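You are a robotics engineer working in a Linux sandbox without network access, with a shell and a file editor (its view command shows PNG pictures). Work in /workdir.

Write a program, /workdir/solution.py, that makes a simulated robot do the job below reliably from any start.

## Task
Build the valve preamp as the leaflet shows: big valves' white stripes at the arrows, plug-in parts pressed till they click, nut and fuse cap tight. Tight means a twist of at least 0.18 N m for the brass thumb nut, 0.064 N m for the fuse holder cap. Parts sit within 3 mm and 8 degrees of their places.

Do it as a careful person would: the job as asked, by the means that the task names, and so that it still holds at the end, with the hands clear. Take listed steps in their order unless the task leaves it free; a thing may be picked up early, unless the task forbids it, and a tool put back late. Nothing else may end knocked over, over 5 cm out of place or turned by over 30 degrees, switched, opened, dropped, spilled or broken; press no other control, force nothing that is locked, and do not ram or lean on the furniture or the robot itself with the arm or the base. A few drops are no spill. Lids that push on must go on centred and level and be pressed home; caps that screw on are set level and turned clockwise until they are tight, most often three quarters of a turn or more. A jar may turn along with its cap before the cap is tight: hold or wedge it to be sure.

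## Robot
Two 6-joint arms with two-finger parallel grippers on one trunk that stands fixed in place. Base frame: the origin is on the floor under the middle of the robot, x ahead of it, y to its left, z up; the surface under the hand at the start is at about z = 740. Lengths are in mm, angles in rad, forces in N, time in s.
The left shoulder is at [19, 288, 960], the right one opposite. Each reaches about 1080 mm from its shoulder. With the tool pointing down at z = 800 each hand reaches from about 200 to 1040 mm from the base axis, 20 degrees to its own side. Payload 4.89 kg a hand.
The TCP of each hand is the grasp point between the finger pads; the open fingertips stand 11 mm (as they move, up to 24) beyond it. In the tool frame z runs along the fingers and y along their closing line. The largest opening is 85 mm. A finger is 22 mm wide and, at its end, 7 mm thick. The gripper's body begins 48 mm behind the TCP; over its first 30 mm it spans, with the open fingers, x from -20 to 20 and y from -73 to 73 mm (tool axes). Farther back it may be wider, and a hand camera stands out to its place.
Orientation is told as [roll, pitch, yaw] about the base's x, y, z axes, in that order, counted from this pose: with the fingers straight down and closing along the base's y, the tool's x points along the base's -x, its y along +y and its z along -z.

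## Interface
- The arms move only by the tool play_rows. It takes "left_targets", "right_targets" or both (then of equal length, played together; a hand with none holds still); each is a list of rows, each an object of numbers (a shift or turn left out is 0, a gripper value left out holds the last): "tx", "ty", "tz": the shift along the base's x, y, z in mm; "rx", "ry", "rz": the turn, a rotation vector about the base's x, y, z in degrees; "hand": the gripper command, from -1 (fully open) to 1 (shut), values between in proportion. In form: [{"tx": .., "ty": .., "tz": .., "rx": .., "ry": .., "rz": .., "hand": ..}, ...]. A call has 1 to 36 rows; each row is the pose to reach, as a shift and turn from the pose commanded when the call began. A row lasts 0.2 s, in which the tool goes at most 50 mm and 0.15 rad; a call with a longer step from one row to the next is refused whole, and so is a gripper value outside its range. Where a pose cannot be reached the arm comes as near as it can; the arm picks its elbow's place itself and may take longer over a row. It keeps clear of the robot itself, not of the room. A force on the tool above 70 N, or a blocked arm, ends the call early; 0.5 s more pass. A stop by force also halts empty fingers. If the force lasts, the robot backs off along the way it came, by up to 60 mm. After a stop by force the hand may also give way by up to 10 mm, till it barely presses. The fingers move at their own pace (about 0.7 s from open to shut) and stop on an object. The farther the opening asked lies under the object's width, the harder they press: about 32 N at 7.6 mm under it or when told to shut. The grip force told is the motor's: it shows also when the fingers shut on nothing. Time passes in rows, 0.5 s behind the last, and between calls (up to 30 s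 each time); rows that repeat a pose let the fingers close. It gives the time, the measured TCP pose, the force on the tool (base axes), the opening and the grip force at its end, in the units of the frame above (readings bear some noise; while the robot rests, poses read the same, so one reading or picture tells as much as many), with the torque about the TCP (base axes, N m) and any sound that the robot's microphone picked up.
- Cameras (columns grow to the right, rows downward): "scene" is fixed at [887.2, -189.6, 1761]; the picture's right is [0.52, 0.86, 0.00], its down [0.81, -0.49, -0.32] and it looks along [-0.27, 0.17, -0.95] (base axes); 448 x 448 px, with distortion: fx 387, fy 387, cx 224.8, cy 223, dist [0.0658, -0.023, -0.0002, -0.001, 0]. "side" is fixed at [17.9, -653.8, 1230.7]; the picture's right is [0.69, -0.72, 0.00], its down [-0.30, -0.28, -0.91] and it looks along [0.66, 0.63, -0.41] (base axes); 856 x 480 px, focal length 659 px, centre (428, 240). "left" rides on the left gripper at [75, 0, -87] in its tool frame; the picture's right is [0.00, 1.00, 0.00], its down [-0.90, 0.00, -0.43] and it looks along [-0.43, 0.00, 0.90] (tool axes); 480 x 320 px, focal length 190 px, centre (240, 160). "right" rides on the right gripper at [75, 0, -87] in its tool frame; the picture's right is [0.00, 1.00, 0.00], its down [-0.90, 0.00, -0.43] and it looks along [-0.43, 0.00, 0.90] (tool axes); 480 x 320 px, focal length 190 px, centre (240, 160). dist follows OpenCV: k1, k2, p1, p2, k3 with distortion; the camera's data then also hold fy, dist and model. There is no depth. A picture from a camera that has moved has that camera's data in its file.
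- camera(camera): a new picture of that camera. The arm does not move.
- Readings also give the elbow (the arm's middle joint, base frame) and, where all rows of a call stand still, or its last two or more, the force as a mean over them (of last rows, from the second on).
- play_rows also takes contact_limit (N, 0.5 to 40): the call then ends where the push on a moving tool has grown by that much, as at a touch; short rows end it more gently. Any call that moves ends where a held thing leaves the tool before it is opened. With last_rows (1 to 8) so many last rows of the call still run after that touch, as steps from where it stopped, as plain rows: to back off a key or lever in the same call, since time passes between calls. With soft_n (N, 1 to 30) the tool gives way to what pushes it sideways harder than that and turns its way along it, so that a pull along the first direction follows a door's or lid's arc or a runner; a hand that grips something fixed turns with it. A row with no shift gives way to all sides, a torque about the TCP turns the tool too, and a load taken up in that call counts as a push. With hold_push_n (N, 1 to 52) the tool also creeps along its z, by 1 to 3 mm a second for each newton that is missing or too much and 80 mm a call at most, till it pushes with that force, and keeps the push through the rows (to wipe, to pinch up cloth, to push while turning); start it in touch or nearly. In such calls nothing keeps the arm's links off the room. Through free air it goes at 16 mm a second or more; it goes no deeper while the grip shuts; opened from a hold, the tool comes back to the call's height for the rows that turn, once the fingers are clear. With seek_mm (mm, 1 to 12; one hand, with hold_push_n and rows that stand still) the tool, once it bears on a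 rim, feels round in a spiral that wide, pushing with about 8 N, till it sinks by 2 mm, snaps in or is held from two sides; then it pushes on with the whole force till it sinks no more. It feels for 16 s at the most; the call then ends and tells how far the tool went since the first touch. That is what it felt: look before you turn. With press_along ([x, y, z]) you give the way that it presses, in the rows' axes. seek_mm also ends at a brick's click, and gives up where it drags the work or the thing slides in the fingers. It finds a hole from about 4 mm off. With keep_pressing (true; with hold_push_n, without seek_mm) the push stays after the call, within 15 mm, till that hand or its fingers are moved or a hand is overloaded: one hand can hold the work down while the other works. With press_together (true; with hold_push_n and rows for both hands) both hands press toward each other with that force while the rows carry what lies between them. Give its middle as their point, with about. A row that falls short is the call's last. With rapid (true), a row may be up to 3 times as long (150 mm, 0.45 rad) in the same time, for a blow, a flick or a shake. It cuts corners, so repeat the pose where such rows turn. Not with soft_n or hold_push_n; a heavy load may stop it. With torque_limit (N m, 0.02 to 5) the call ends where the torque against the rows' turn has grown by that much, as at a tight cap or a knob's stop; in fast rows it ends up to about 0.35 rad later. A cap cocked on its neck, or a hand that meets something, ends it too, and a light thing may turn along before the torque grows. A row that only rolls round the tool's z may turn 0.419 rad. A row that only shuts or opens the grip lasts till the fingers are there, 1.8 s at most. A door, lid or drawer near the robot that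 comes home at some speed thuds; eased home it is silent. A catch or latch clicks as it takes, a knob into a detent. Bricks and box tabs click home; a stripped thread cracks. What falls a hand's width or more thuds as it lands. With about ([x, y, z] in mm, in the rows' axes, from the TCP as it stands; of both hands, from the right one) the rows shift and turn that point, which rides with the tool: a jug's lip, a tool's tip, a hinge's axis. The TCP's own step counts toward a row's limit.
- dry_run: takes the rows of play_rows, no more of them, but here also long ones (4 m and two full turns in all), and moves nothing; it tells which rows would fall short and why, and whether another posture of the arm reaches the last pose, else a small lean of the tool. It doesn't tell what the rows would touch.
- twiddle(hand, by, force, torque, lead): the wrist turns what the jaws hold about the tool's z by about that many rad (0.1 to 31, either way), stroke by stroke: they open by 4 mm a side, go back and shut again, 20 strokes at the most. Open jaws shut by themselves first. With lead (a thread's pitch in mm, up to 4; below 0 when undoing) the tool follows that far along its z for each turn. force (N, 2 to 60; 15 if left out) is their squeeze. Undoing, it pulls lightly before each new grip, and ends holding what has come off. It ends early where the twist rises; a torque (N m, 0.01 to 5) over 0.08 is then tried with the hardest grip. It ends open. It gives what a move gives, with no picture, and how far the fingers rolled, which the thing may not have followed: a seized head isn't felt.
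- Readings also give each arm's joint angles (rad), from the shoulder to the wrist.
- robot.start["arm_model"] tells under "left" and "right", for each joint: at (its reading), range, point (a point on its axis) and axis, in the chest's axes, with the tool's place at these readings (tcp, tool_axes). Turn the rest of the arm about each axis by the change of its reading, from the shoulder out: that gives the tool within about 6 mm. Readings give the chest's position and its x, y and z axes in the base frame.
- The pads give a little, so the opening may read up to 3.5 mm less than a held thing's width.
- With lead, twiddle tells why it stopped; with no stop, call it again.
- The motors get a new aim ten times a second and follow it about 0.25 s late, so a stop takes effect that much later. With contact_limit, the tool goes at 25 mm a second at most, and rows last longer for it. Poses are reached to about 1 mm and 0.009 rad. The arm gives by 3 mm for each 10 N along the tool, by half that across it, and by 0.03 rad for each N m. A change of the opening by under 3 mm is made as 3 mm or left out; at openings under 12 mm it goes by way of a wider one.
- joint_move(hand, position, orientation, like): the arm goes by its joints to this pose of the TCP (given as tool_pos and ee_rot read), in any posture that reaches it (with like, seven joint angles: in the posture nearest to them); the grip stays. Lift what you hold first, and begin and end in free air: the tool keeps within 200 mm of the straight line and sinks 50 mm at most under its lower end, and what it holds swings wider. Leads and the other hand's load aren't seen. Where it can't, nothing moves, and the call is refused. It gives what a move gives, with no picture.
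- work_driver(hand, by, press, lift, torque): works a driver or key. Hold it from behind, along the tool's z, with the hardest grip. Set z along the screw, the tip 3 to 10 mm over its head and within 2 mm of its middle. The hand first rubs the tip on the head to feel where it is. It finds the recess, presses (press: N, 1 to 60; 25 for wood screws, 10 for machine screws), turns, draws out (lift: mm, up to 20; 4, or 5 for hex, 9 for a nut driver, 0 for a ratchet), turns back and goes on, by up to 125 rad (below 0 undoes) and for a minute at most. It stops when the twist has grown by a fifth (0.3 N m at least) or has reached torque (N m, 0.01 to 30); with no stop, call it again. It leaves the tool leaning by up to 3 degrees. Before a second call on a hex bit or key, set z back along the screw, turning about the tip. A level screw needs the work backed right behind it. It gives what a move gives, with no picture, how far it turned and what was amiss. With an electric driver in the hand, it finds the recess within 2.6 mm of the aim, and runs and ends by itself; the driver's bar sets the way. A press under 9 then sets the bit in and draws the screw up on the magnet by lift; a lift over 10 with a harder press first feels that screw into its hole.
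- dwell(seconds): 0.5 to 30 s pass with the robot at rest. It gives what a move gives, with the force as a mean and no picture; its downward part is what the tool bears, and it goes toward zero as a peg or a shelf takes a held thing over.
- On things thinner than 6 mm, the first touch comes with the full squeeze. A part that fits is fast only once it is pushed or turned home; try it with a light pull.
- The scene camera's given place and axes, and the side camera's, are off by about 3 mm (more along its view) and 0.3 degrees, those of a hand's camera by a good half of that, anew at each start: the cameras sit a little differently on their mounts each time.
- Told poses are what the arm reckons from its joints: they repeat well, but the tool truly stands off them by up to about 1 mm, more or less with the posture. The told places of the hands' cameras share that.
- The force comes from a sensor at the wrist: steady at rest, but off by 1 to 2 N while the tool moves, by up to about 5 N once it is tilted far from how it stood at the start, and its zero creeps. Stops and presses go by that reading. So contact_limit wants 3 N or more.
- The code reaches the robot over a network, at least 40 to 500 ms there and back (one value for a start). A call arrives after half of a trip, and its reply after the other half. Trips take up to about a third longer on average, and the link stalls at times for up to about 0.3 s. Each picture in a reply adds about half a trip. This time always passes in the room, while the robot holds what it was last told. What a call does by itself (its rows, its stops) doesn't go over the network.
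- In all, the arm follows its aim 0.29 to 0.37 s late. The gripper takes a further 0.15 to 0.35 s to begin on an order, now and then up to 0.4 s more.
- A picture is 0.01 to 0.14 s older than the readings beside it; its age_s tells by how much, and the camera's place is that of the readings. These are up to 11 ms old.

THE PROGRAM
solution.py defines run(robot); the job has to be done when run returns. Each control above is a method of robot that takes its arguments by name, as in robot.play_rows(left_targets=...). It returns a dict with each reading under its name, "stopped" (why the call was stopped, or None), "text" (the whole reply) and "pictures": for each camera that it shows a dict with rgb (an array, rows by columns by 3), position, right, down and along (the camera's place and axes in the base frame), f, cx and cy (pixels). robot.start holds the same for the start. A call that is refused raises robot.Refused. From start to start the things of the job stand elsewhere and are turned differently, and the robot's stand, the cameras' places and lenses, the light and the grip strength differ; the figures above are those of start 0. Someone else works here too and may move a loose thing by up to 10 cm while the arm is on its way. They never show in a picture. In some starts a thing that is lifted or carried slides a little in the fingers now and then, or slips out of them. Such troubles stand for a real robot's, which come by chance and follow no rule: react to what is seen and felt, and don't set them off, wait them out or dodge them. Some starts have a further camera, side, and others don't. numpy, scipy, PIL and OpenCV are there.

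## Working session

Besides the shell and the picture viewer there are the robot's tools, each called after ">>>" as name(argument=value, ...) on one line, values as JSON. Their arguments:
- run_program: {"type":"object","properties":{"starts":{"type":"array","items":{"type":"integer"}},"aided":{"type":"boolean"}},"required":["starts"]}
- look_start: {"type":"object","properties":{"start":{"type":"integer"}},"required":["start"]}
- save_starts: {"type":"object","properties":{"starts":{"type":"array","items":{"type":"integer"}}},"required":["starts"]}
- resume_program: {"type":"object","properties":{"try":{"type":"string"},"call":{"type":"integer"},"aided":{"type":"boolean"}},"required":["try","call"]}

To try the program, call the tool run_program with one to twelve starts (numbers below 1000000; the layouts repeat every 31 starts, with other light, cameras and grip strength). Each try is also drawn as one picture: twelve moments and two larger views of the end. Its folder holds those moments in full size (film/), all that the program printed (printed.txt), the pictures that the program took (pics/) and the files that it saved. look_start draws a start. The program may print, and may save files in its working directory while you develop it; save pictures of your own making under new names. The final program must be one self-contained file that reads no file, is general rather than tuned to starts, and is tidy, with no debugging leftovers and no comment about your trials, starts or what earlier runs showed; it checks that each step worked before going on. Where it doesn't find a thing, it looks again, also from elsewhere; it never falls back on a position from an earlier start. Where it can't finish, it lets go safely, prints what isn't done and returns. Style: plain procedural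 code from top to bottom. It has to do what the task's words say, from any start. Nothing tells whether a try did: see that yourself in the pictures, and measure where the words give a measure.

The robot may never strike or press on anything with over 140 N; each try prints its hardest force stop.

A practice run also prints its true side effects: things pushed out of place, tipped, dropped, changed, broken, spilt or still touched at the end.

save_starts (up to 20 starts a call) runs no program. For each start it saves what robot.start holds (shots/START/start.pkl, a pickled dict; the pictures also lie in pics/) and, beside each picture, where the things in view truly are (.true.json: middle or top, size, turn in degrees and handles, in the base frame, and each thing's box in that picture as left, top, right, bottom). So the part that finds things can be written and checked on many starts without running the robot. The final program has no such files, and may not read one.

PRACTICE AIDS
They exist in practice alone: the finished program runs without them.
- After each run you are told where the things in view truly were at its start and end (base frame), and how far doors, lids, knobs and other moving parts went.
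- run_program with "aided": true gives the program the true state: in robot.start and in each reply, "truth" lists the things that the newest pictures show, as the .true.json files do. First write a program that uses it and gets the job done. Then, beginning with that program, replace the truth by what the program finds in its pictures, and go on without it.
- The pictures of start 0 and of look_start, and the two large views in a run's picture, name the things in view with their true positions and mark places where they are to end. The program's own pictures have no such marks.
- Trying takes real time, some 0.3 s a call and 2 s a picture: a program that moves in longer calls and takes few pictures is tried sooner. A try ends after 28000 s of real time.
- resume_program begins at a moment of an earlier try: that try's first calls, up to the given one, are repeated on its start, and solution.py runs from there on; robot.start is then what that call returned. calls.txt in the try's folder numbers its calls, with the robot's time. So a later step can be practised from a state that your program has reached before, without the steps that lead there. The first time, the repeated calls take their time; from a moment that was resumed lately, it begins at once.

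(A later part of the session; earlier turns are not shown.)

```bash
cd /workdir && ls && wc -l src/*.py && awk 'length>120 {print FILENAME": "FNR}' src/*.py
```

```text
build.py
dev
pics
runs
shots
showlog.sh
solution.py
src
start0
tmp
zoom.py
  268 src/10_base.py
  116 src/20_pictures.py
  128 src/30_bench.py
  135 src/40_parts.py
  358 src/50_finding.py
  104 src/60_room.py
  314 src/70_taking.py
  131 src/75_in_hand.py
  215 src/80_fitting.py
   78 src/90_job.py
 1847 total
```

```bash
cd /workdir && cat src/10_base.py src/20_pictures.py
```

```text
"""Builds the valve preamp with two arms. Lengths are in mm, angles in rad, forces in N."""
from functools import lru_cache
from itertools import product
from types import SimpleNamespace

import cv2
import numpy as np
from scipy.spatial import cKDTree
from scipy.spatial.transform import Rotation

HANDS = ("left", "right")
OTHER = {"left": "right", "right": "left"}
OUTWARD = {"left": 1, "right": -1}
UP = np.array([0.0, 0.0, 1.0])
TOOL_DOWN = np.diag([-1.0, 1.0, -1.0])
CAMERA_IN_TOOL = np.array([75.0, 0.0, -87.0])
RING = np.array([[np.cos(a), np.sin(a), 0] for a in np.arange(12) * np.pi / 6])
CORNERS = np.array(list(product((-1.0, 1.0), repeat=3)))
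FULL_OPENING = 85.0
TABLE_Z, MAT_Z, DECK_Z = 740.0, 749.0, 797.0

# All that is known so far: the last reading, the bench, and which parts are loose, held or seated.
cell = SimpleNamespace()
Trouble = RuntimeError


# ---------------------------------------------------------------- geometry

def norm(v):
    return np.linalg.norm(v, axis=-1)


def unit(v):
    v = np.asarray(v, float)
    return v / (norm(v)[..., None] + 1e-12)


def turn(rotation_vector):
    return cv2.Rodrigues(np.asarray(rotation_vector, float))[0]


def turn_between(a, b):
    return Rotation.from_matrix(b @ a.T).as_rotvec()


def heading(angle):
    return np.array([np.cos(angle), np.sin(angle), 0.0])


def wrap(angle):
    return (angle + np.pi) % (2 * np.pi) - np.pi


def frame(z, x=(0.6, 0.8, 0.01)):
    """Axes with the given z, and with x as near to the given one as can be."""
    z = unit(z)
    x = unit(x - z * np.dot(x, z))
    return np.column_stack([x, np.cross(z, x), z])


def placed(pose, points):
    """Points of a level thing with the pose (x, y, z, yaw), in the base frame."""
    return np.asarray(points, float) @ turn(UP * pose[3]).T + pose[:3]


def local(pose, points):
    return (points - pose[:3]) @ turn(UP * pose[3])


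def lattice(*ranges):
    return np.stack(np.meshgrid(*ranges, indexing="ij"), -1).astype(float)


def box_surface(low, high, gap):
    points = lattice(*(np.linspace(a, b, int(np.ceil((b - a) / gap)) + 1) for a, b in zip(low, high))).reshape(-1, 3)
    return points[(np.isclose(points, low) | np.isclose(points, high)).any(1)]


def search(score, guess, spread, rounds=8, count=80):
    """The numbers near a guess that score best, and that score. score takes many sets of numbers at once."""
    best, spread = np.array(guess, float), np.array(spread, float)
    for _ in range(rounds):
        trials = best + np.vstack([0 * spread, spread * cell.dice.normal(size=(count, len(best)))])
        leaders = trials[np.argsort(-score(trials))[:count // 8]]
        best, spread = (leaders[0] + leaders.mean(0)) / 2, 0.4 * spread + 0.6 * leaders.std(0)
    return best, score(best[None])[0]


# ---------------------------------------------------------------- the arms

def tool_pose(hand):
    angles = cell.reading[hand + "_ee_rot"]
    return np.array(cell.reading[hand + "_tool_pos"], float), Rotation.from_euler("xyz", angles).as_matrix() @ TOOL_DOWN


def opening_of(hand):
    return cell.reading[hand + "_gripper_width"]


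def joints_of(hand):
    return np.delete(cell.reading[hand + "_joint angles"], 2)


def forward(hand, joints):
    """The tool's position and axes at these joint angles, and a point and the axis of each joint."""
    model = cell.arms[hand]
    rot, shift = np.array(cell.reading["chest axes"], float).T, np.array(cell.reading["chest position"], float)
    points, axes = [], []
    for angle, i in zip(joints, (0, 1, 3, 4, 5, 6)):
        point, axis = np.array(model["point"][i]), unit(model["axis"][i])
        points.append(rot @ point + shift)
        axes.append(rot @ axis)
        rot = rot @ turn(axis * (angle - model["at"][i]))
        shift = points[-1] - rot @ point
    return rot @ model["tcp"] + shift, rot @ np.array(model["tool_axes"]).T, np.array(points), np.array(axes)


def inverse(hand, position, rot):
    """Joint angles for a tool pose with the elbow up, and whether the arm reaches it with something to spare."""
    joints = np.array([0.0, 0.3, 1.5, 1.8, np.pi / 2, 0.0])
    away = position - forward(hand, joints)[2][0]
    joints[0] = -OUTWARD[hand] * np.arctan2(away[1], away[0]) - 0.25
    twist = forward(hand, joints)[1].T @ rot
    joints[5] = -OUTWARD[hand] * np.arctan2(twist[1, 0] - twist[0, 1], twist[0, 0] + twist[1, 1])
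    for _ in range(40):
        at, at_rot, points, axes = forward(hand, joints)
        error = np.r_[(position - at) / 300, turn_between(at_rot, rot)]
        if norm(error) < 1e-4:
            break
        jacobian = np.hstack([np.cross(axes, at - points) / 300, axes]).T
        step = jacobian.T @ np.linalg.solve(jacobian @ jacobian.T + 1e-3 * np.eye(6), error)
        joints += step / max(1, np.abs(step).max() / 0.4)
    joints[5] = wrap(joints[5])
    low, high = np.delete(cell.arms[hand]["range"], 2, 0).T
    spare = np.array([0.1, 0.1, 0.25, 0.1, 0.1, 0.03])
    return joints, norm(error) < 1e-3 and (joints > low + spare).all() and (joints < high - spare).all()


def as_row(shift=(0, 0, 0), rotation=(0, 0, 0), opening=None):
    row = dict(zip(("tx", "ty", "tz", "rx", "ry", "rz"), map(float, np.r_[shift, np.degrees(rotation)])))
    if opening is not None:
        row["hand"] = float(np.clip(1 - 2 * opening / FULL_OPENING, -1, 1))
    return row


def play(rows, **options):
    """Play rows for one or both hands and tell why they stopped early. Notices a click, and a part that slips out."""
    cell.reading = cell.robot.play_rows(**{hand + "_targets": rows[hand] for hand in rows}, **options)
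    stopped = cell.reading["stopped"] or ""
    cell.clicked |= any(text.startswith("heard") and "snap" in text for text in cell.reading["text"].split("\n"))
    for hand in list(cell.held):
        if opening_of(hand) < cell.held[hand].width / 2 or f"({hand} hand): the held thing left" in stopped:
            part = held_part(hand)
            cell.loose.append(changed(part, middle=part.middle - UP * height_over_ground(part)))
            del cell.held[hand]
            raise Trouble(f"the {part.kind} slipped out of the fingers")
    return stopped


def set_grip(hand, opening):
    play({hand: [as_row(opening=opening)]})


def shift_by(hand, shift, step=25, **options):
    count = int(np.ceil(norm(shift) / step + 1e-6))
    return play({hand: [as_row(shift * (i + 1) / count) for i in range(count)]}, **options)


def way_to(hand, position, rot):
    """The tool's pose along a straight way, turning in the direction that the wrist's range allows."""
    start, start_rot = tool_pose(hand)
    rotation = turn_between(start_rot, rot)
    first = joints_of(hand)
    by_joints = norm(rotation) > 0.15 or (abs(first[5]) > 2.7 and norm(position - start) > 70)
    last = inverse(hand, position, rot)[0] if by_joints else None

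    def pose_at(share):
        if last is None or share >= 1:
            return start + (position - start) * share, turn(rotation * share) @ start_rot
        return start + (position - start) * share, forward(hand, first + (last - first) * share)[1]
    return pose_at


def rows_to(targets, opening=None, pace=1.0):
    ways = {hand: way_to(hand, np.asarray(position, float), rot) for hand, (position, rot) in targets.items()}
    count = 1
    for way in ways.values():
        poses = [way(share) for share in np.linspace(0, 1, 9)]
        steps = [max(norm(b[0] - a[0]) / 60, norm(turn_between(a[1], b[1])) / 0.3) for a, b in zip(poses, poses[1:])]
        count = min(34, max(count, int(np.ceil(8 * max(steps) / pace))))
    shares = list(np.arange(1, count + 1) / count) + [1.0]
    rows = {}
    for hand, way in ways.items():
        start, start_rot = tool_pose(hand)
        rows[hand] = [as_row(at - start, turn_between(start_rot, rot), opening) for at, rot in map(way, shares)]
    return rows


def move(targets, opening=None, pace=1.0):
    """Take one or both hands straight to their poses through free air; tell whether they got there."""
    if play(rows_to(targets, opening, pace), rapid=True):
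        raise Trouble("a move through free air was stopped")
    return all(norm(tool_pose(hand)[0] - position) < 5 and norm(turn_between(tool_pose(hand)[1], rot)) < 0.05
               for hand, (position, rot) in targets.items())


def align(hand, position, rot):
    """Bring the tool to a nearby pose as exactly as the arm can."""
    for _ in range(3):
        move({hand: (position, rot)}, pace=0.4)
        if norm(tool_pose(hand)[0] - position) < 0.5:
            break


def can_reach(hand, poses):
    """Ask the robot whether the hand can go through these poses without meeting its own body."""
    (start, start_rot), rows, rotation = tool_pose(hand), [], np.zeros(3)
    for position, rot in [*map(way_to(hand, *poses[0]), np.linspace(0, 1, 13)[1:]), *poses[1:]]:
        short = turn_between(start_rot, rot)
        rotation = min(short, short - 2 * np.pi * unit(short), key=lambda way: norm(way - rotation))
        rows.append(as_row(position - start, rotation))
    return "every row is in reach" in cell.robot.dry_run(**{hand + "_targets": rows})["text"]


def park(hand):
    position, rot = tool_pose(hand)
    goal = np.array([430.0, 520.0 * OUTWARD[hand], 1080.0])
    if norm(position - goal) > 20:
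        if position[2] < 980:
            move({hand: (np.r_[position[:2], 1000], rot)})
        move({hand: (goal, TOOL_DOWN)})


# ---------------------------------------------------------------- the gripper's shape

def fingertip(opening):
    """How far the fingertips stand beyond the TCP at this opening."""
    return np.sqrt(57.5 ** 2 - (opening / 2 - 5.7) ** 2) - 33


def finger_links(opening):
    """Pads and links as bars: both ends (y, z), half the thickness and half the width (x)."""
    side, tip = opening / 2, fingertip(opening)
    swing = np.arcsin((side - 5.7) / 57.5) - 0.7
    inner, outer = (side + 7.5, tip - 45), (side + 25, tip - 51.5)
    elbow = (30.6 + 31.7 * np.cos(swing + 0.12), -83.5 - 31.7 * np.sin(swing + 0.12))
    bars = [((side + 3.6, tip), (side + 3.6, tip - 38), 3.6, 11), ((side + 7, tip - 18), (side + 14, tip - 46), 4, 8),
            ((side + 2, tip - 43), (side + 31, tip - 51), 6, 13.5), ((12.7, -77), inner, 6, 19.5),
            (elbow, outer, 6, 13.5)]
    return [((s * a[0], a[1]), (s * b[0], b[1]), thick, wide) for a, b, thick, wide in bars for s in (-1, 1)]


def gripper_blocks(opening):
    """Fingers, palm, camera and wrist as blocks in the tool's frame: middle, axes, half sizes, rounding about z."""
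    blocks = []
    for a, b, thick, wide in finger_links(opening):
        along = np.r_[0, np.subtract(b, a)]
        blocks.append((np.r_[0, a] + along / 2, frame(along, (1, 0, 0)), np.array([wide, thick, norm(along) / 2]), 0))
    for middle, half, rounding in (((0, 0, -75), (20, 38, 15), 0), ((66, 0, -100), (32, 24, 24), 0),
                                   ((0, 0, -110), (0, 0, 38), 40), ((0, 0, -220), (0, 0, 80), 50)):
        blocks.append((np.array(middle, float), np.eye(3), np.array(half, float), rounding))
    return blocks


def block_surface(block, gap, margin=0.0):
    middle, axes, half, rounding = block
    half = half + margin + [rounding, rounding, 0]
    return box_surface(-half, half, gap) @ axes.T + middle


# ---------------------------------------------------------------- pictures

def make_view(picture, hand=None):
    """A picture with its camera, its edge strengths and the pixels that the hand's own fingers leave free."""
    image = cv2.GaussianBlur(picture["rgb"].astype(np.float32), (0, 0), 0.7)
    level = cv2.GaussianBlur(image.mean(2), (0, 0), 6) + 25
    dx, dy = cv2.Scharr(image, cv2.CV_32F, 1, 0) / 32, cv2.Scharr(image, cv2.CV_32F, 0, 1) / 32
    xx, xy, yy = ((a * b).mean(2) / level ** 2 for a, b in ((dx, dx), (dx, dy), (dy, dy)))
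    told = np.array(picture["position"], float), np.array([picture[k] for k in ("right", "down", "along")], float)
    view = dict(image=image, edges=np.dstack([xx - yy, 2 * xy, xx + yy]), told=told, eye=told[0], axes=told[1],
                focal=picture["f"], centre=np.array([picture["cx"], picture["cy"]]) - 0.5, hand=hand,
                free=np.ones(level.shape, np.float32))
    if hand:
        view = remount(view, cell.mount[hand])
        hide_fingers(view, hand)
    return view


def look(hand):
    return make_view(cell.robot.camera(camera=hand)["pictures"][hand], hand)


def remount(view, mount):
    """The view with its camera shifted and turned on its mount by these six small amounts."""
    eye, axes = view["told"]
    return dict(view, eye=eye + mount[:3] @ axes, axes=turn(mount[3:]) @ axes)


def project(view, points):
    ahead = (points - view["eye"]) @ view["axes"].T
    return view["centre"] + view["focal"] * ahead[..., :2] / np.maximum(ahead[..., 2:], 1)


def sample(image, pixels, how=cv2.INTER_LINEAR):
    return cv2.remap(image, np.clip(pixels, -9, 9999).astype(np.float32), None, how)


def paint(image, view, points, value):
    """Fill the convex outline of those of these points that lie before the camera."""
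    pixels = np.clip(project(view, points[(points - view["eye"]) @ view["axes"][2] > 5]), -9000, 9000)
    if len(pixels):
        cv2.fillConvexPoly(image, cv2.convexHull(np.round(pixels * 8).astype(np.int32)), value, shift=3)


def hide_fingers(view, hand):
    position, rot = tool_pose(hand)
    for block in gripper_blocks(opening_of(hand))[:10]:
        paint(view["free"], view, block_surface(block, 99, 1) @ rot.T + position, 0)
    if view["hand"] == hand:
        view["free"] = cv2.erode(view["free"], np.ones((5, 5)))
        view["free"][283:] = 0


def circle(middle, radius, count):
    """Edge points of a level circle, their directions and their weights."""
    outward = np.array([heading(a) for a in np.arange(count) * 2 * np.pi / count])
    return middle + radius * outward, np.cross(UP, outward), np.ones(count)


def line(a, b, count):
    a, b = np.asarray(a, float), np.asarray(b, float)
    return a + np.outer((np.arange(count) + 0.5) / count, b - a), np.tile(unit(b - a), (count, 1)), np.ones(count)


def rectangle(half_length, half_width, z, gap):
    corners = np.array([[-1, -1, 1], [1, -1, 1], [1, 1, 1], [-1, 1, 1]]) * [half_length, half_width, z]
    return [line(a, b, int(norm(b - a) / gap)) for a, b in zip(corners, np.roll(corners, 1, 0))]


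def joined(edges):
    return [np.concatenate(column) for column in zip(*edges)]


def edges_near(view, points, directions, reach):
    """For each model edge point: its pixel, its normal, and the offsets and strengths of picture edges along that."""
    pixels = project(view, points)
    normals = unit(project(view, points + 0.1 * directions) - pixels)[:, ::-1] * [1, -1]
    span = np.ceil(2 * reach + 1)
    offsets = np.arange(-span, span + 0.1, 0.5)
    tensor = sample(view["edges"], pixels[:, None] + offsets[:, None] * normals[:, None], cv2.INTER_CUBIC)
    nx, ny = normals[:, :1], normals[:, 1:]
    slope = np.sqrt(np.maximum(tensor[..., 0] * (nx ** 2 - ny ** 2) + tensor[..., 1] * 2 * nx * ny, 0))
    before, here, after = slope[:, :-2], slope[:, 1:-1], slope[:, 2:]
    peak = (here > before) & (here >= after)
    places = offsets[1:-1] + peak * 0.25 * (before - after) / np.minimum(before - 2 * here + after, -1e-9)
    aligned = np.clip(here ** 2 / (np.abs(tensor[:, 1:-1, 2]) + 1e-6), 0, 1)
    return pixels, normals, places, peak * here ** 2 / (here ** 2 + 0.04 ** 2) * aligned ** 2


def fit_edges(model, guess, spread, reaches=(4, 2.5, 1.5, 1, 0.7)):
    """Adjust some numbers until a model's edges lie on those in the pictures.

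    model(numbers) lists (view, points, directions, weights). Gives the numbers and the share of edges that were found.
    """
    numbers, spread = np.array(guess, float), np.array(spread, float)
    nudges = np.minimum(spread, 1) * 0.01
    for reach in reaches:
        nudged = [model(numbers + nudge) for nudge in np.diag(nudges)]
        columns = []
        for i, (view, points, directions, weights) in enumerate(model(numbers)):
            pixels, normals, places, strengths = edges_near(view, points, directions, reach)
            slopes = np.stack([((project(*other[i][:2]) - pixels) * normals).sum(1) for other in nudged], 1) / nudges
            columns.append((slopes, places, strengths, weights * sample(view["free"], pixels[None])[0]))
        slopes, places, strengths, weights = joined(columns)
        step = np.zeros(len(numbers))
        for _ in range(4):
            pull = strengths * np.exp(-0.5 * ((places - (slopes @ step)[:, None]) / reach) ** 2)
            total = pull.sum(1)
            weighted = slopes.T * weights * total / (total + 0.15) / max(reach, 1) ** 2
            wanted = weighted @ ((pull * places).sum(1) / (total + 1e-9)) + (guess - numbers) / spread ** 2
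            step = np.linalg.solve(weighted @ slopes + np.diag(spread ** -2), wanted)
        numbers += step
    found = (strengths * np.exp(-0.5 * ((places - (slopes @ step)[:, None]) / 0.7) ** 2)).max(1)
    return numbers, found @ weights / (weights.sum() + 1)
```

```bash
cd /workdir && cat src/30_bench.py src/40_parts.py
```

```text
# ---------------------------------------------------------------- chassis and mat

CHASSIS_HALF, MAT_HALF = (150.0, 85.0), (421.0, 163.0)
# The bolt, the sockets and the knob's shaft, from the middle of the chassis: to its right and to its back.
SITES = dict(bolt=(-100, 43), rect=(-20, 45), out1=(45, 45), out2=(108, 45), filter1=(-68, -35), filter2=(-21, -35),
             input1=(28, -35), input2=(77, -35), fuse=(-120, -40), gain=(124, -40))
SOCKET_RIMS = [(("rect", "out1", "out2"), 12.4, 16.5), (("rect", "out1", "out2"), 11.7, 4.2),
               (("filter1", "filter2"), 11.7, 15.7), (("input1", "input2"), 8.8, 11.8),
               (("input1", "input2"), 7.8, 6.2)]
CHASSIS_EDGES = joined(rectangle(149.6, 84.6, -1.6, 7.5) + [
    circle(np.r_[SITES[site], height], radius, int(1.5 * radius))
    for sites, height, radius in SOCKET_RIMS for site in sites])
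# The cork stands that are part of the mat: their places from its middle, their radii and their heights.
STANDS = [(215, 105, 19, 12), (290, 105, 19, 12), (365, 105, 19, 12), (215, 15, 14, 12), (280, 15, 14, 12),
          (-90, -105, 11, 12), (-220, 110, 10, 12), (-320, 110, 10, 12)]
MAT_EDGES = joined(rectangle(*MAT_HALF, 0, 15) + [
    circle((u, v, height), radius, 20) for u, v, radius, height in STANDS[:6]])


def redness(image):
    return np.clip((image[..., 0] / (image[..., 1:].max(-1) + 8) - 1.35) * 5, -1, 1)


def greyness(image):
    """Above zero on the blue-grey mat and on the chassis that stands on it, below zero on the wood around it."""
    blue = image[..., 2]
    bluish = np.clip((blue / (image[..., 0] + 8) - 0.78) * 10, -1, 1)
    return np.maximum(np.where((blue > 40) & (blue < 190), bluish, -0.5), redness(image))


def find_rectangle(views, colour, half, near, within, gap):
    """Pose of the level rectangle near a point, and at its height, that has this colour inside and not around it."""
    steps = np.arange(-within - half[0] - 40, within + half[0] + 40, gap)
    ground = lattice(steps, steps, [0])[:, :, 0] + near
    too_far = norm(ground - near) > within
    votes, seen = np.zeros((2,) + ground.shape[:2], np.float32)
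    for view in views:
        pixels = project(view, ground)
        votes += sample(colour(view["image"]) * view["free"], pixels)
        seen += sample(view["free"], pixels)
    votes /= seen + 0.3
    best, middle = (-np.inf, None), (-steps[0] / gap,) * 2
    inner, outer = (tuple(int((h + rim) / gap) * 2 + 1 for h in half[::-1]) for rim in (0, 25))
    for degrees in np.arange(-180, 0, 2.0):
        turned = cv2.warpAffine(votes, cv2.getRotationMatrix2D(middle, -degrees, 1), votes.shape)
        inside, with_rim = (cv2.boxFilter(turned, -1, size, normalize=False) for size in (inner, outer))
        score = 2 * inside - with_rim
        score[too_far] = -np.inf
        i, j = np.unravel_index(score.argmax(), score.shape)
        if score[i, j] > best[0]:
            yaw = np.radians(degrees)
            best = score[i, j], np.r_[placed(np.r_[near, yaw], [steps[i], steps[j], 0]), yaw]
    return best[1]


def edges_at(edges, pose):
    return placed(pose, edges[0]), edges[1] @ turn(UP * pose[3]).T, edges[2]


def fit_chassis(views):
    """Find the chassis anew in views of one hand's camera, and with it how that camera sits on its mount."""
    hand = views[0]["hand"]
    rough = find_rectangle(views, redness, CHASSIS_HALF, np.r_[cell.chassis[:2], DECK_Z], 200, 3)
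    spread, reaches = (4, 4, 0.1, 0.03, 1.5, 1.5, 3.5, 0.005, 0.005, 0.005), (6, 4, 2.5, 1.5, 1, 0.7)
    fits = [fit_edges(lambda x: [(remount(view, x[4:]), *edges_at(CHASSIS_EDGES, x[:4])) for view in views],
                      np.r_[rough + [0, 0, 0, flip], cell.mount[hand]], spread, reaches) for flip in (0, np.pi)]
    numbers, found = max(fits, key=lambda fit: fit[1])
    if found > 0.3:
        cell.chassis, cell.mount[hand] = numbers[:4], numbers[4:]
    return found > 0.3


def fit_mat(views):
    rough = find_rectangle(views, greyness, MAT_HALF, np.r_[cell.chassis[:2], MAT_Z], 200, 5)
    cell.mat = fit_edges(lambda x: [(view, *edges_at(MAT_EDGES, x)) for view in views if view["hand"]],
                         rough, (10, 10, 0.05, 0.03), (8, 5, 3, 2, 1))[0]


def looking_pose(hand, below, side, height):
    """A reachable upright pose with the camera on this side of the tool and as nearly over a point as can be."""
    rot = frame(-UP, side)
    position = np.r_[below[:2], height] - CAMERA_IN_TOOL[0] * rot[:, 0]
    easy = np.array([500, 150 * OUTWARD[hand], height])
    for _ in range(12):
        for swing in (0, 0.2):
            if inverse(hand, position, turn(UP * swing) @ rot)[1]:
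                return position, turn(UP * swing) @ rot
        position = position + 25 * unit(easy - position)
    return easy, TOOL_DOWN


def calibrate(hand, heights):
    """Look at the chassis with the wrist turned three ways, to find both it and the camera's mount."""
    park(OTHER[hand])
    for height in heights:
        views = []
        for swing in (1.5, 0, -1.5):
            side = -heading(cell.mat[3] + np.pi / 2 + swing)
            move({hand: looking_pose(hand, cell.chassis[:3] + 75 * side, side, height)}, FULL_OPENING)
            views.append(look(hand))
        if fit_chassis(views):
            return views
    raise Trouble("the chassis was not found")


def survey_views(height):
    """Pictures from rows of places over the mat and around it; each hand takes its own half."""
    views, along = [], heading(cell.mat[3])
    for row, v in enumerate((-130, 10, 150)):
        for u in np.linspace(0, 450, 6)[::1 if row % 2 else -1]:
            side = along if row % 2 else -along
            spots = {"left": placed(cell.mat, [u - 490, v, 0]), "right": placed(cell.mat, [u + 30, v, 0])}
            move({hand: looking_pose(hand, spots[hand], side, height) for hand in HANDS}, FULL_OPENING)
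            views += [look(hand) for hand in HANDS]
    return views


def find_bench():
    """Find the chassis and the mat, and calibrate both hand cameras."""
    views = [make_view(picture, name if name in HANDS else None)
             for name, picture in cell.robot.start["pictures"].items() if name != "side"]
    cell.chassis = find_rectangle(views, redness, CHASSIS_HALF, np.array([600, 0, DECK_Z]), 450, 5)
    cell.mat = find_rectangle(views, greyness, MAT_HALF, np.r_[cell.chassis[:2], MAT_Z], 200, 8)
    for hand in HANDS:
        views += calibrate(hand, (915, 960, 1020))
    cell.mat = find_rectangle(views, greyness, MAT_HALF, np.r_[cell.chassis[:2], MAT_Z], 200, 5)


# ---------------------------------------------------------------- the parts

# Each part is round about its axis. Sections from its foot up: heights, radii, colour,
# and how plainly the lower rim, the sides and the upper rim show as edges.
SECTIONS = dict(
    pad=[(0, 4, 28, 28, "rubber", 1, 0, 1)],
    transformer=[(0, 7, 24, 29, "copper", 0.5, 1, 0), (7, 23, 29, 29, "copper", 0.5, 1, 0.3),
                 (23, 30, 29, 24, "copper", 0, 1, 0.5)],
    disc=[(0, 3, 25, 25, "steel", 0.5, 0, 1), (3, 6, 11, 11, "steel", 0, 0, 0.5)],
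    nut=[(0, 5, 7.5, 7.5, "brass", 0, 0, 0), (5, 13, 12.7, 12.7, "brass", 1, 1, 1)],
    fuse=[(0, 6, 3.1, 3.1, "steel", 1, 1, 1), (6, 26, 3, 3, "glass", 0, 0.5, 0), (26, 32, 3.1, 3.1, "steel", 1, 1, 3)],
    cap=[(0, 23, 11.3, 11.3, "black", 1, 1, 1), (23, 24, 7.5, 7.5, "steel", 0, 0, 1)],
    rectifier=[(0, 12, 9, 9, "glass", 0, 0, 0), (12, 32, 15, 15, "brown", 1, 2, 1),
               (32, 68, 14.5, 21, "glass", 0, 0.7, 0), (68, 85, 21, 14, "glass", 0, 0.7, 0),
               (85, 104, 14, 11, "glass", 0, 1, 0.7)],
    output=[(0, 12, 9, 9, "glass", 0, 0, 0), (12, 32, 15, 15, "black", 1, 2, 1),
            (32, 84, 14.3, 14.3, "glass", 0, 1, 0.5), (84, 90, 14.3, 9, "glass", 0, 1, 0.5)],
    capacitor=[(0, 43, 12.4, 12.4, "blue", 1, 1, 0.5), (43, 44, 10.5, 10.5, "steel", 0, 0, 1)],
    small=[(0, 6, 6.2, 6.2, "glass", 0.7, 1, 0), (6, 45, 10.4, 10.4, "glass", 0.3, 1, 0),
           (45, 51, 10.4, 6.5, "glass", 0, 1.5, 0.3), (51, 56, 6.5, 2, "glass", 0, 0.5, 0)],
    shield=[(0, 62, 14.6, 14.6, "steel", 1, 1, 1)],
    knob=[(0, 18, 14.5, 14.5, "cream", 1, 1, 0.7), (18, 18.5, 12.3, 12.3, "brass", 0, 0, 1)])
# What shows through the glass, in the same form.
INSIDES = dict(small=[(15.3, 41.5, 8.5, 8.5, "glass", 2, 0, 2)], output=[(46, 68, 7.9, 7.9, "glass", 0, 1, 0)],
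               rectifier=[(48, 72, 7.9, 7.9, "glass", 0, 1, 0)])
COUNTS = dict(transformer=1, capacitor=2, pad=1, rectifier=1, disc=1, output=2, nut=1, shield=2, knob=1, cap=1,
              small=2, fuse=1)
KEYED = ("rectifier", "output")
HOLES = dict(pad=11, transformer=12, disc=3.7, nut=2.8, shield=6)
LENGTH = {kind: sections[-1][1] for kind, sections in SECTIONS.items()}
RADIUS = {kind: max(max(section[2:4]) for section in sections) for kind, sections in SECTIONS.items()}


def make_part(kind, middle, axis):
    """A part in a pose. Its evidence is what has spoken so far for its top being the end that the axis points to."""
    return SimpleNamespace(kind=kind, middle=np.array(middle, float), axis=unit(axis), evidence=0.0,
                           missed=False, doubted=False)


def changed(part, **changes):
    return SimpleNamespace(**dict(vars(part), **changes))


def along_part(part, height):
    """The point of a part's axis at this height over its foot."""
    return part.middle + (height - LENGTH[part.kind] / 2) * part.axis


def radius_at(kind, height):
    return max((r0 + (r1 - r0) * (height - h0) / (h1 - h0)
                for h0, h1, r0, r1, *_ in SECTIONS[kind] if h0 <= height <= h1), default=0)


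def outline(part, eye):
    """The edges that a part shows to a camera: points, directions and weights."""
    foot, axis = along_part(part, 0), part.axis
    eye_height = (eye - foot) @ axis
    near, sideways, _ = frame(axis, eye - foot + 1e-3).T
    distance = (eye - foot) @ near + 1e-6
    angles = (np.arange(16) + 0.5) * np.pi / 8
    outward = np.outer(np.cos(angles), near) + np.outer(np.sin(angles), sideways)
    around, length, edges = np.cross(axis, outward), LENGTH[part.kind], []
    for h0, h1, r0, r1, _, lower, sides, upper in SECTIONS[part.kind] + INSIDES.get(part.kind, []):
        horizon = (r0 + (r1 - r0) / (h1 - h0) * (eye_height - h0)) / distance
        rims = (h0, r0, lower, eye_height < h0 < 8), (h1, r1, upper, eye_height > h1 > length - 8)
        for height, radius, weight, end_on in rims:
            if weight:
                shown = end_on | (np.cos(angles) > horizon)
                edges.append((foot + height * axis + radius * outward, around, weight * radius / 10 * shown))
        if sides and abs(horizon) < 1:
            for sign in (-1, 1):
                out = horizon * near + sign * np.sqrt(1 - horizon ** 2) * sideways
                ends = foot + h0 * axis + r0 * out, foot + h1 * axis + r1 * out
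                points, directions, weights = line(*ends, 2 + int(h1 - h0) // 8)
                foreshortening = distance / np.hypot(distance, eye_height - (h0 + h1) / 2)
                edges.append((points, directions, weights * sides * (h1 - h0) / 4 / len(points) * foreshortening))
    if part.kind in HOLES and eye_height > length:
        edges.append((foot + length * axis + HOLES[part.kind] * outward, around, np.full(16, HOLES[part.kind] / 10)))
    points, directions, weights = joined(edges)
    return points[weights > 0], directions[weights > 0], weights[weights > 0]


def behind_chassis(eye, points):
    share = (DECK_Z - eye[2]) / np.minimum(points[..., 2:] - eye[2], -1)
    crossing = np.abs(local(cell.chassis, eye + share * (points - eye)))
    over_deck = (crossing[..., 0] < CHASSIS_HALF[0] + 1) & (crossing[..., 1] < CHASSIS_HALF[1] + 1)
    return over_deck & (points[..., 2] < DECK_Z - 2)


def rings_of(part, margin=0.0):
    """Points on the rims of a part's sections; their convex hull wraps the part."""
    across = RING @ frame(part.axis).T
    return np.concatenate([along_part(part, height) + (radius + margin) * across
                           for h0, h1, r0, r1, *_ in SECTIONS[part.kind]
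                           for height, radius in ((h0 - margin, r0), (h1 + margin, r1))])


def views_of(point, views, count):
    """The nearest views that have this point in the picture."""
    showing = [view for view in views if sample(view["free"], project(view, point)[None, None])[0, 0] > 0.5]
    return sorted(showing, key=lambda view: norm(view["eye"] - point))[:count]


def refine(part, views, spread, lean, reaches=(2.5, 1.5, 1, 0.7), axes=np.eye(3)):
    """The part shifted and tilted so that its outline fits the pictures; its found is the share of its edges that show.

    spread is how far it may shift along these axes; lean is how far it may tilt about their y, and across that.
    """
    outlines = [outline(part, view["eye"]) for view in views]
    outlines = [(*edges[:2], edges[2] * ~behind_chassis(view["eye"], edges[0])) for view, edges in zip(views, outlines)]
    tilts = frame(part.axis, axes[:, 1] + 1e-4)[:, :2]

    def model(x):
        rot, middle = turn(tilts @ x[3:5]), part.middle + axes @ x[:3]
        return [(shifted(view, x[5:]), (points - part.middle) @ rot.T + middle, directions @ rot.T, weights)
                for view, (points, directions, weights) in zip(views, outlines)]
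    slack = [1.0] * 3 * any("foreign" in view for view in views)
    x, found = fit_edges(model, np.zeros(5 + len(slack)), np.r_[spread, np.broadcast_to(lean, 2), slack], reaches)
    axis = turn(tilts @ x[3:5]) @ part.axis
    return changed(part, middle=part.middle + axes @ x[:3], axis=axis, found=found, slack=x[5:])


def shifted(view, shift):
    """One arm knows the other's place only roughly, so its camera may shift in a fit to what the other holds."""
    return dict(view, eye=view["eye"] + shift @ view["axes"]) if "foreign" in view else view


def moved(part, rot, shift):
    return changed(part, middle=rot @ part.middle + shift, axis=rot @ part.axis)


def flipped(part):
    return changed(part, axis=-part.axis, evidence=-part.evidence)
```

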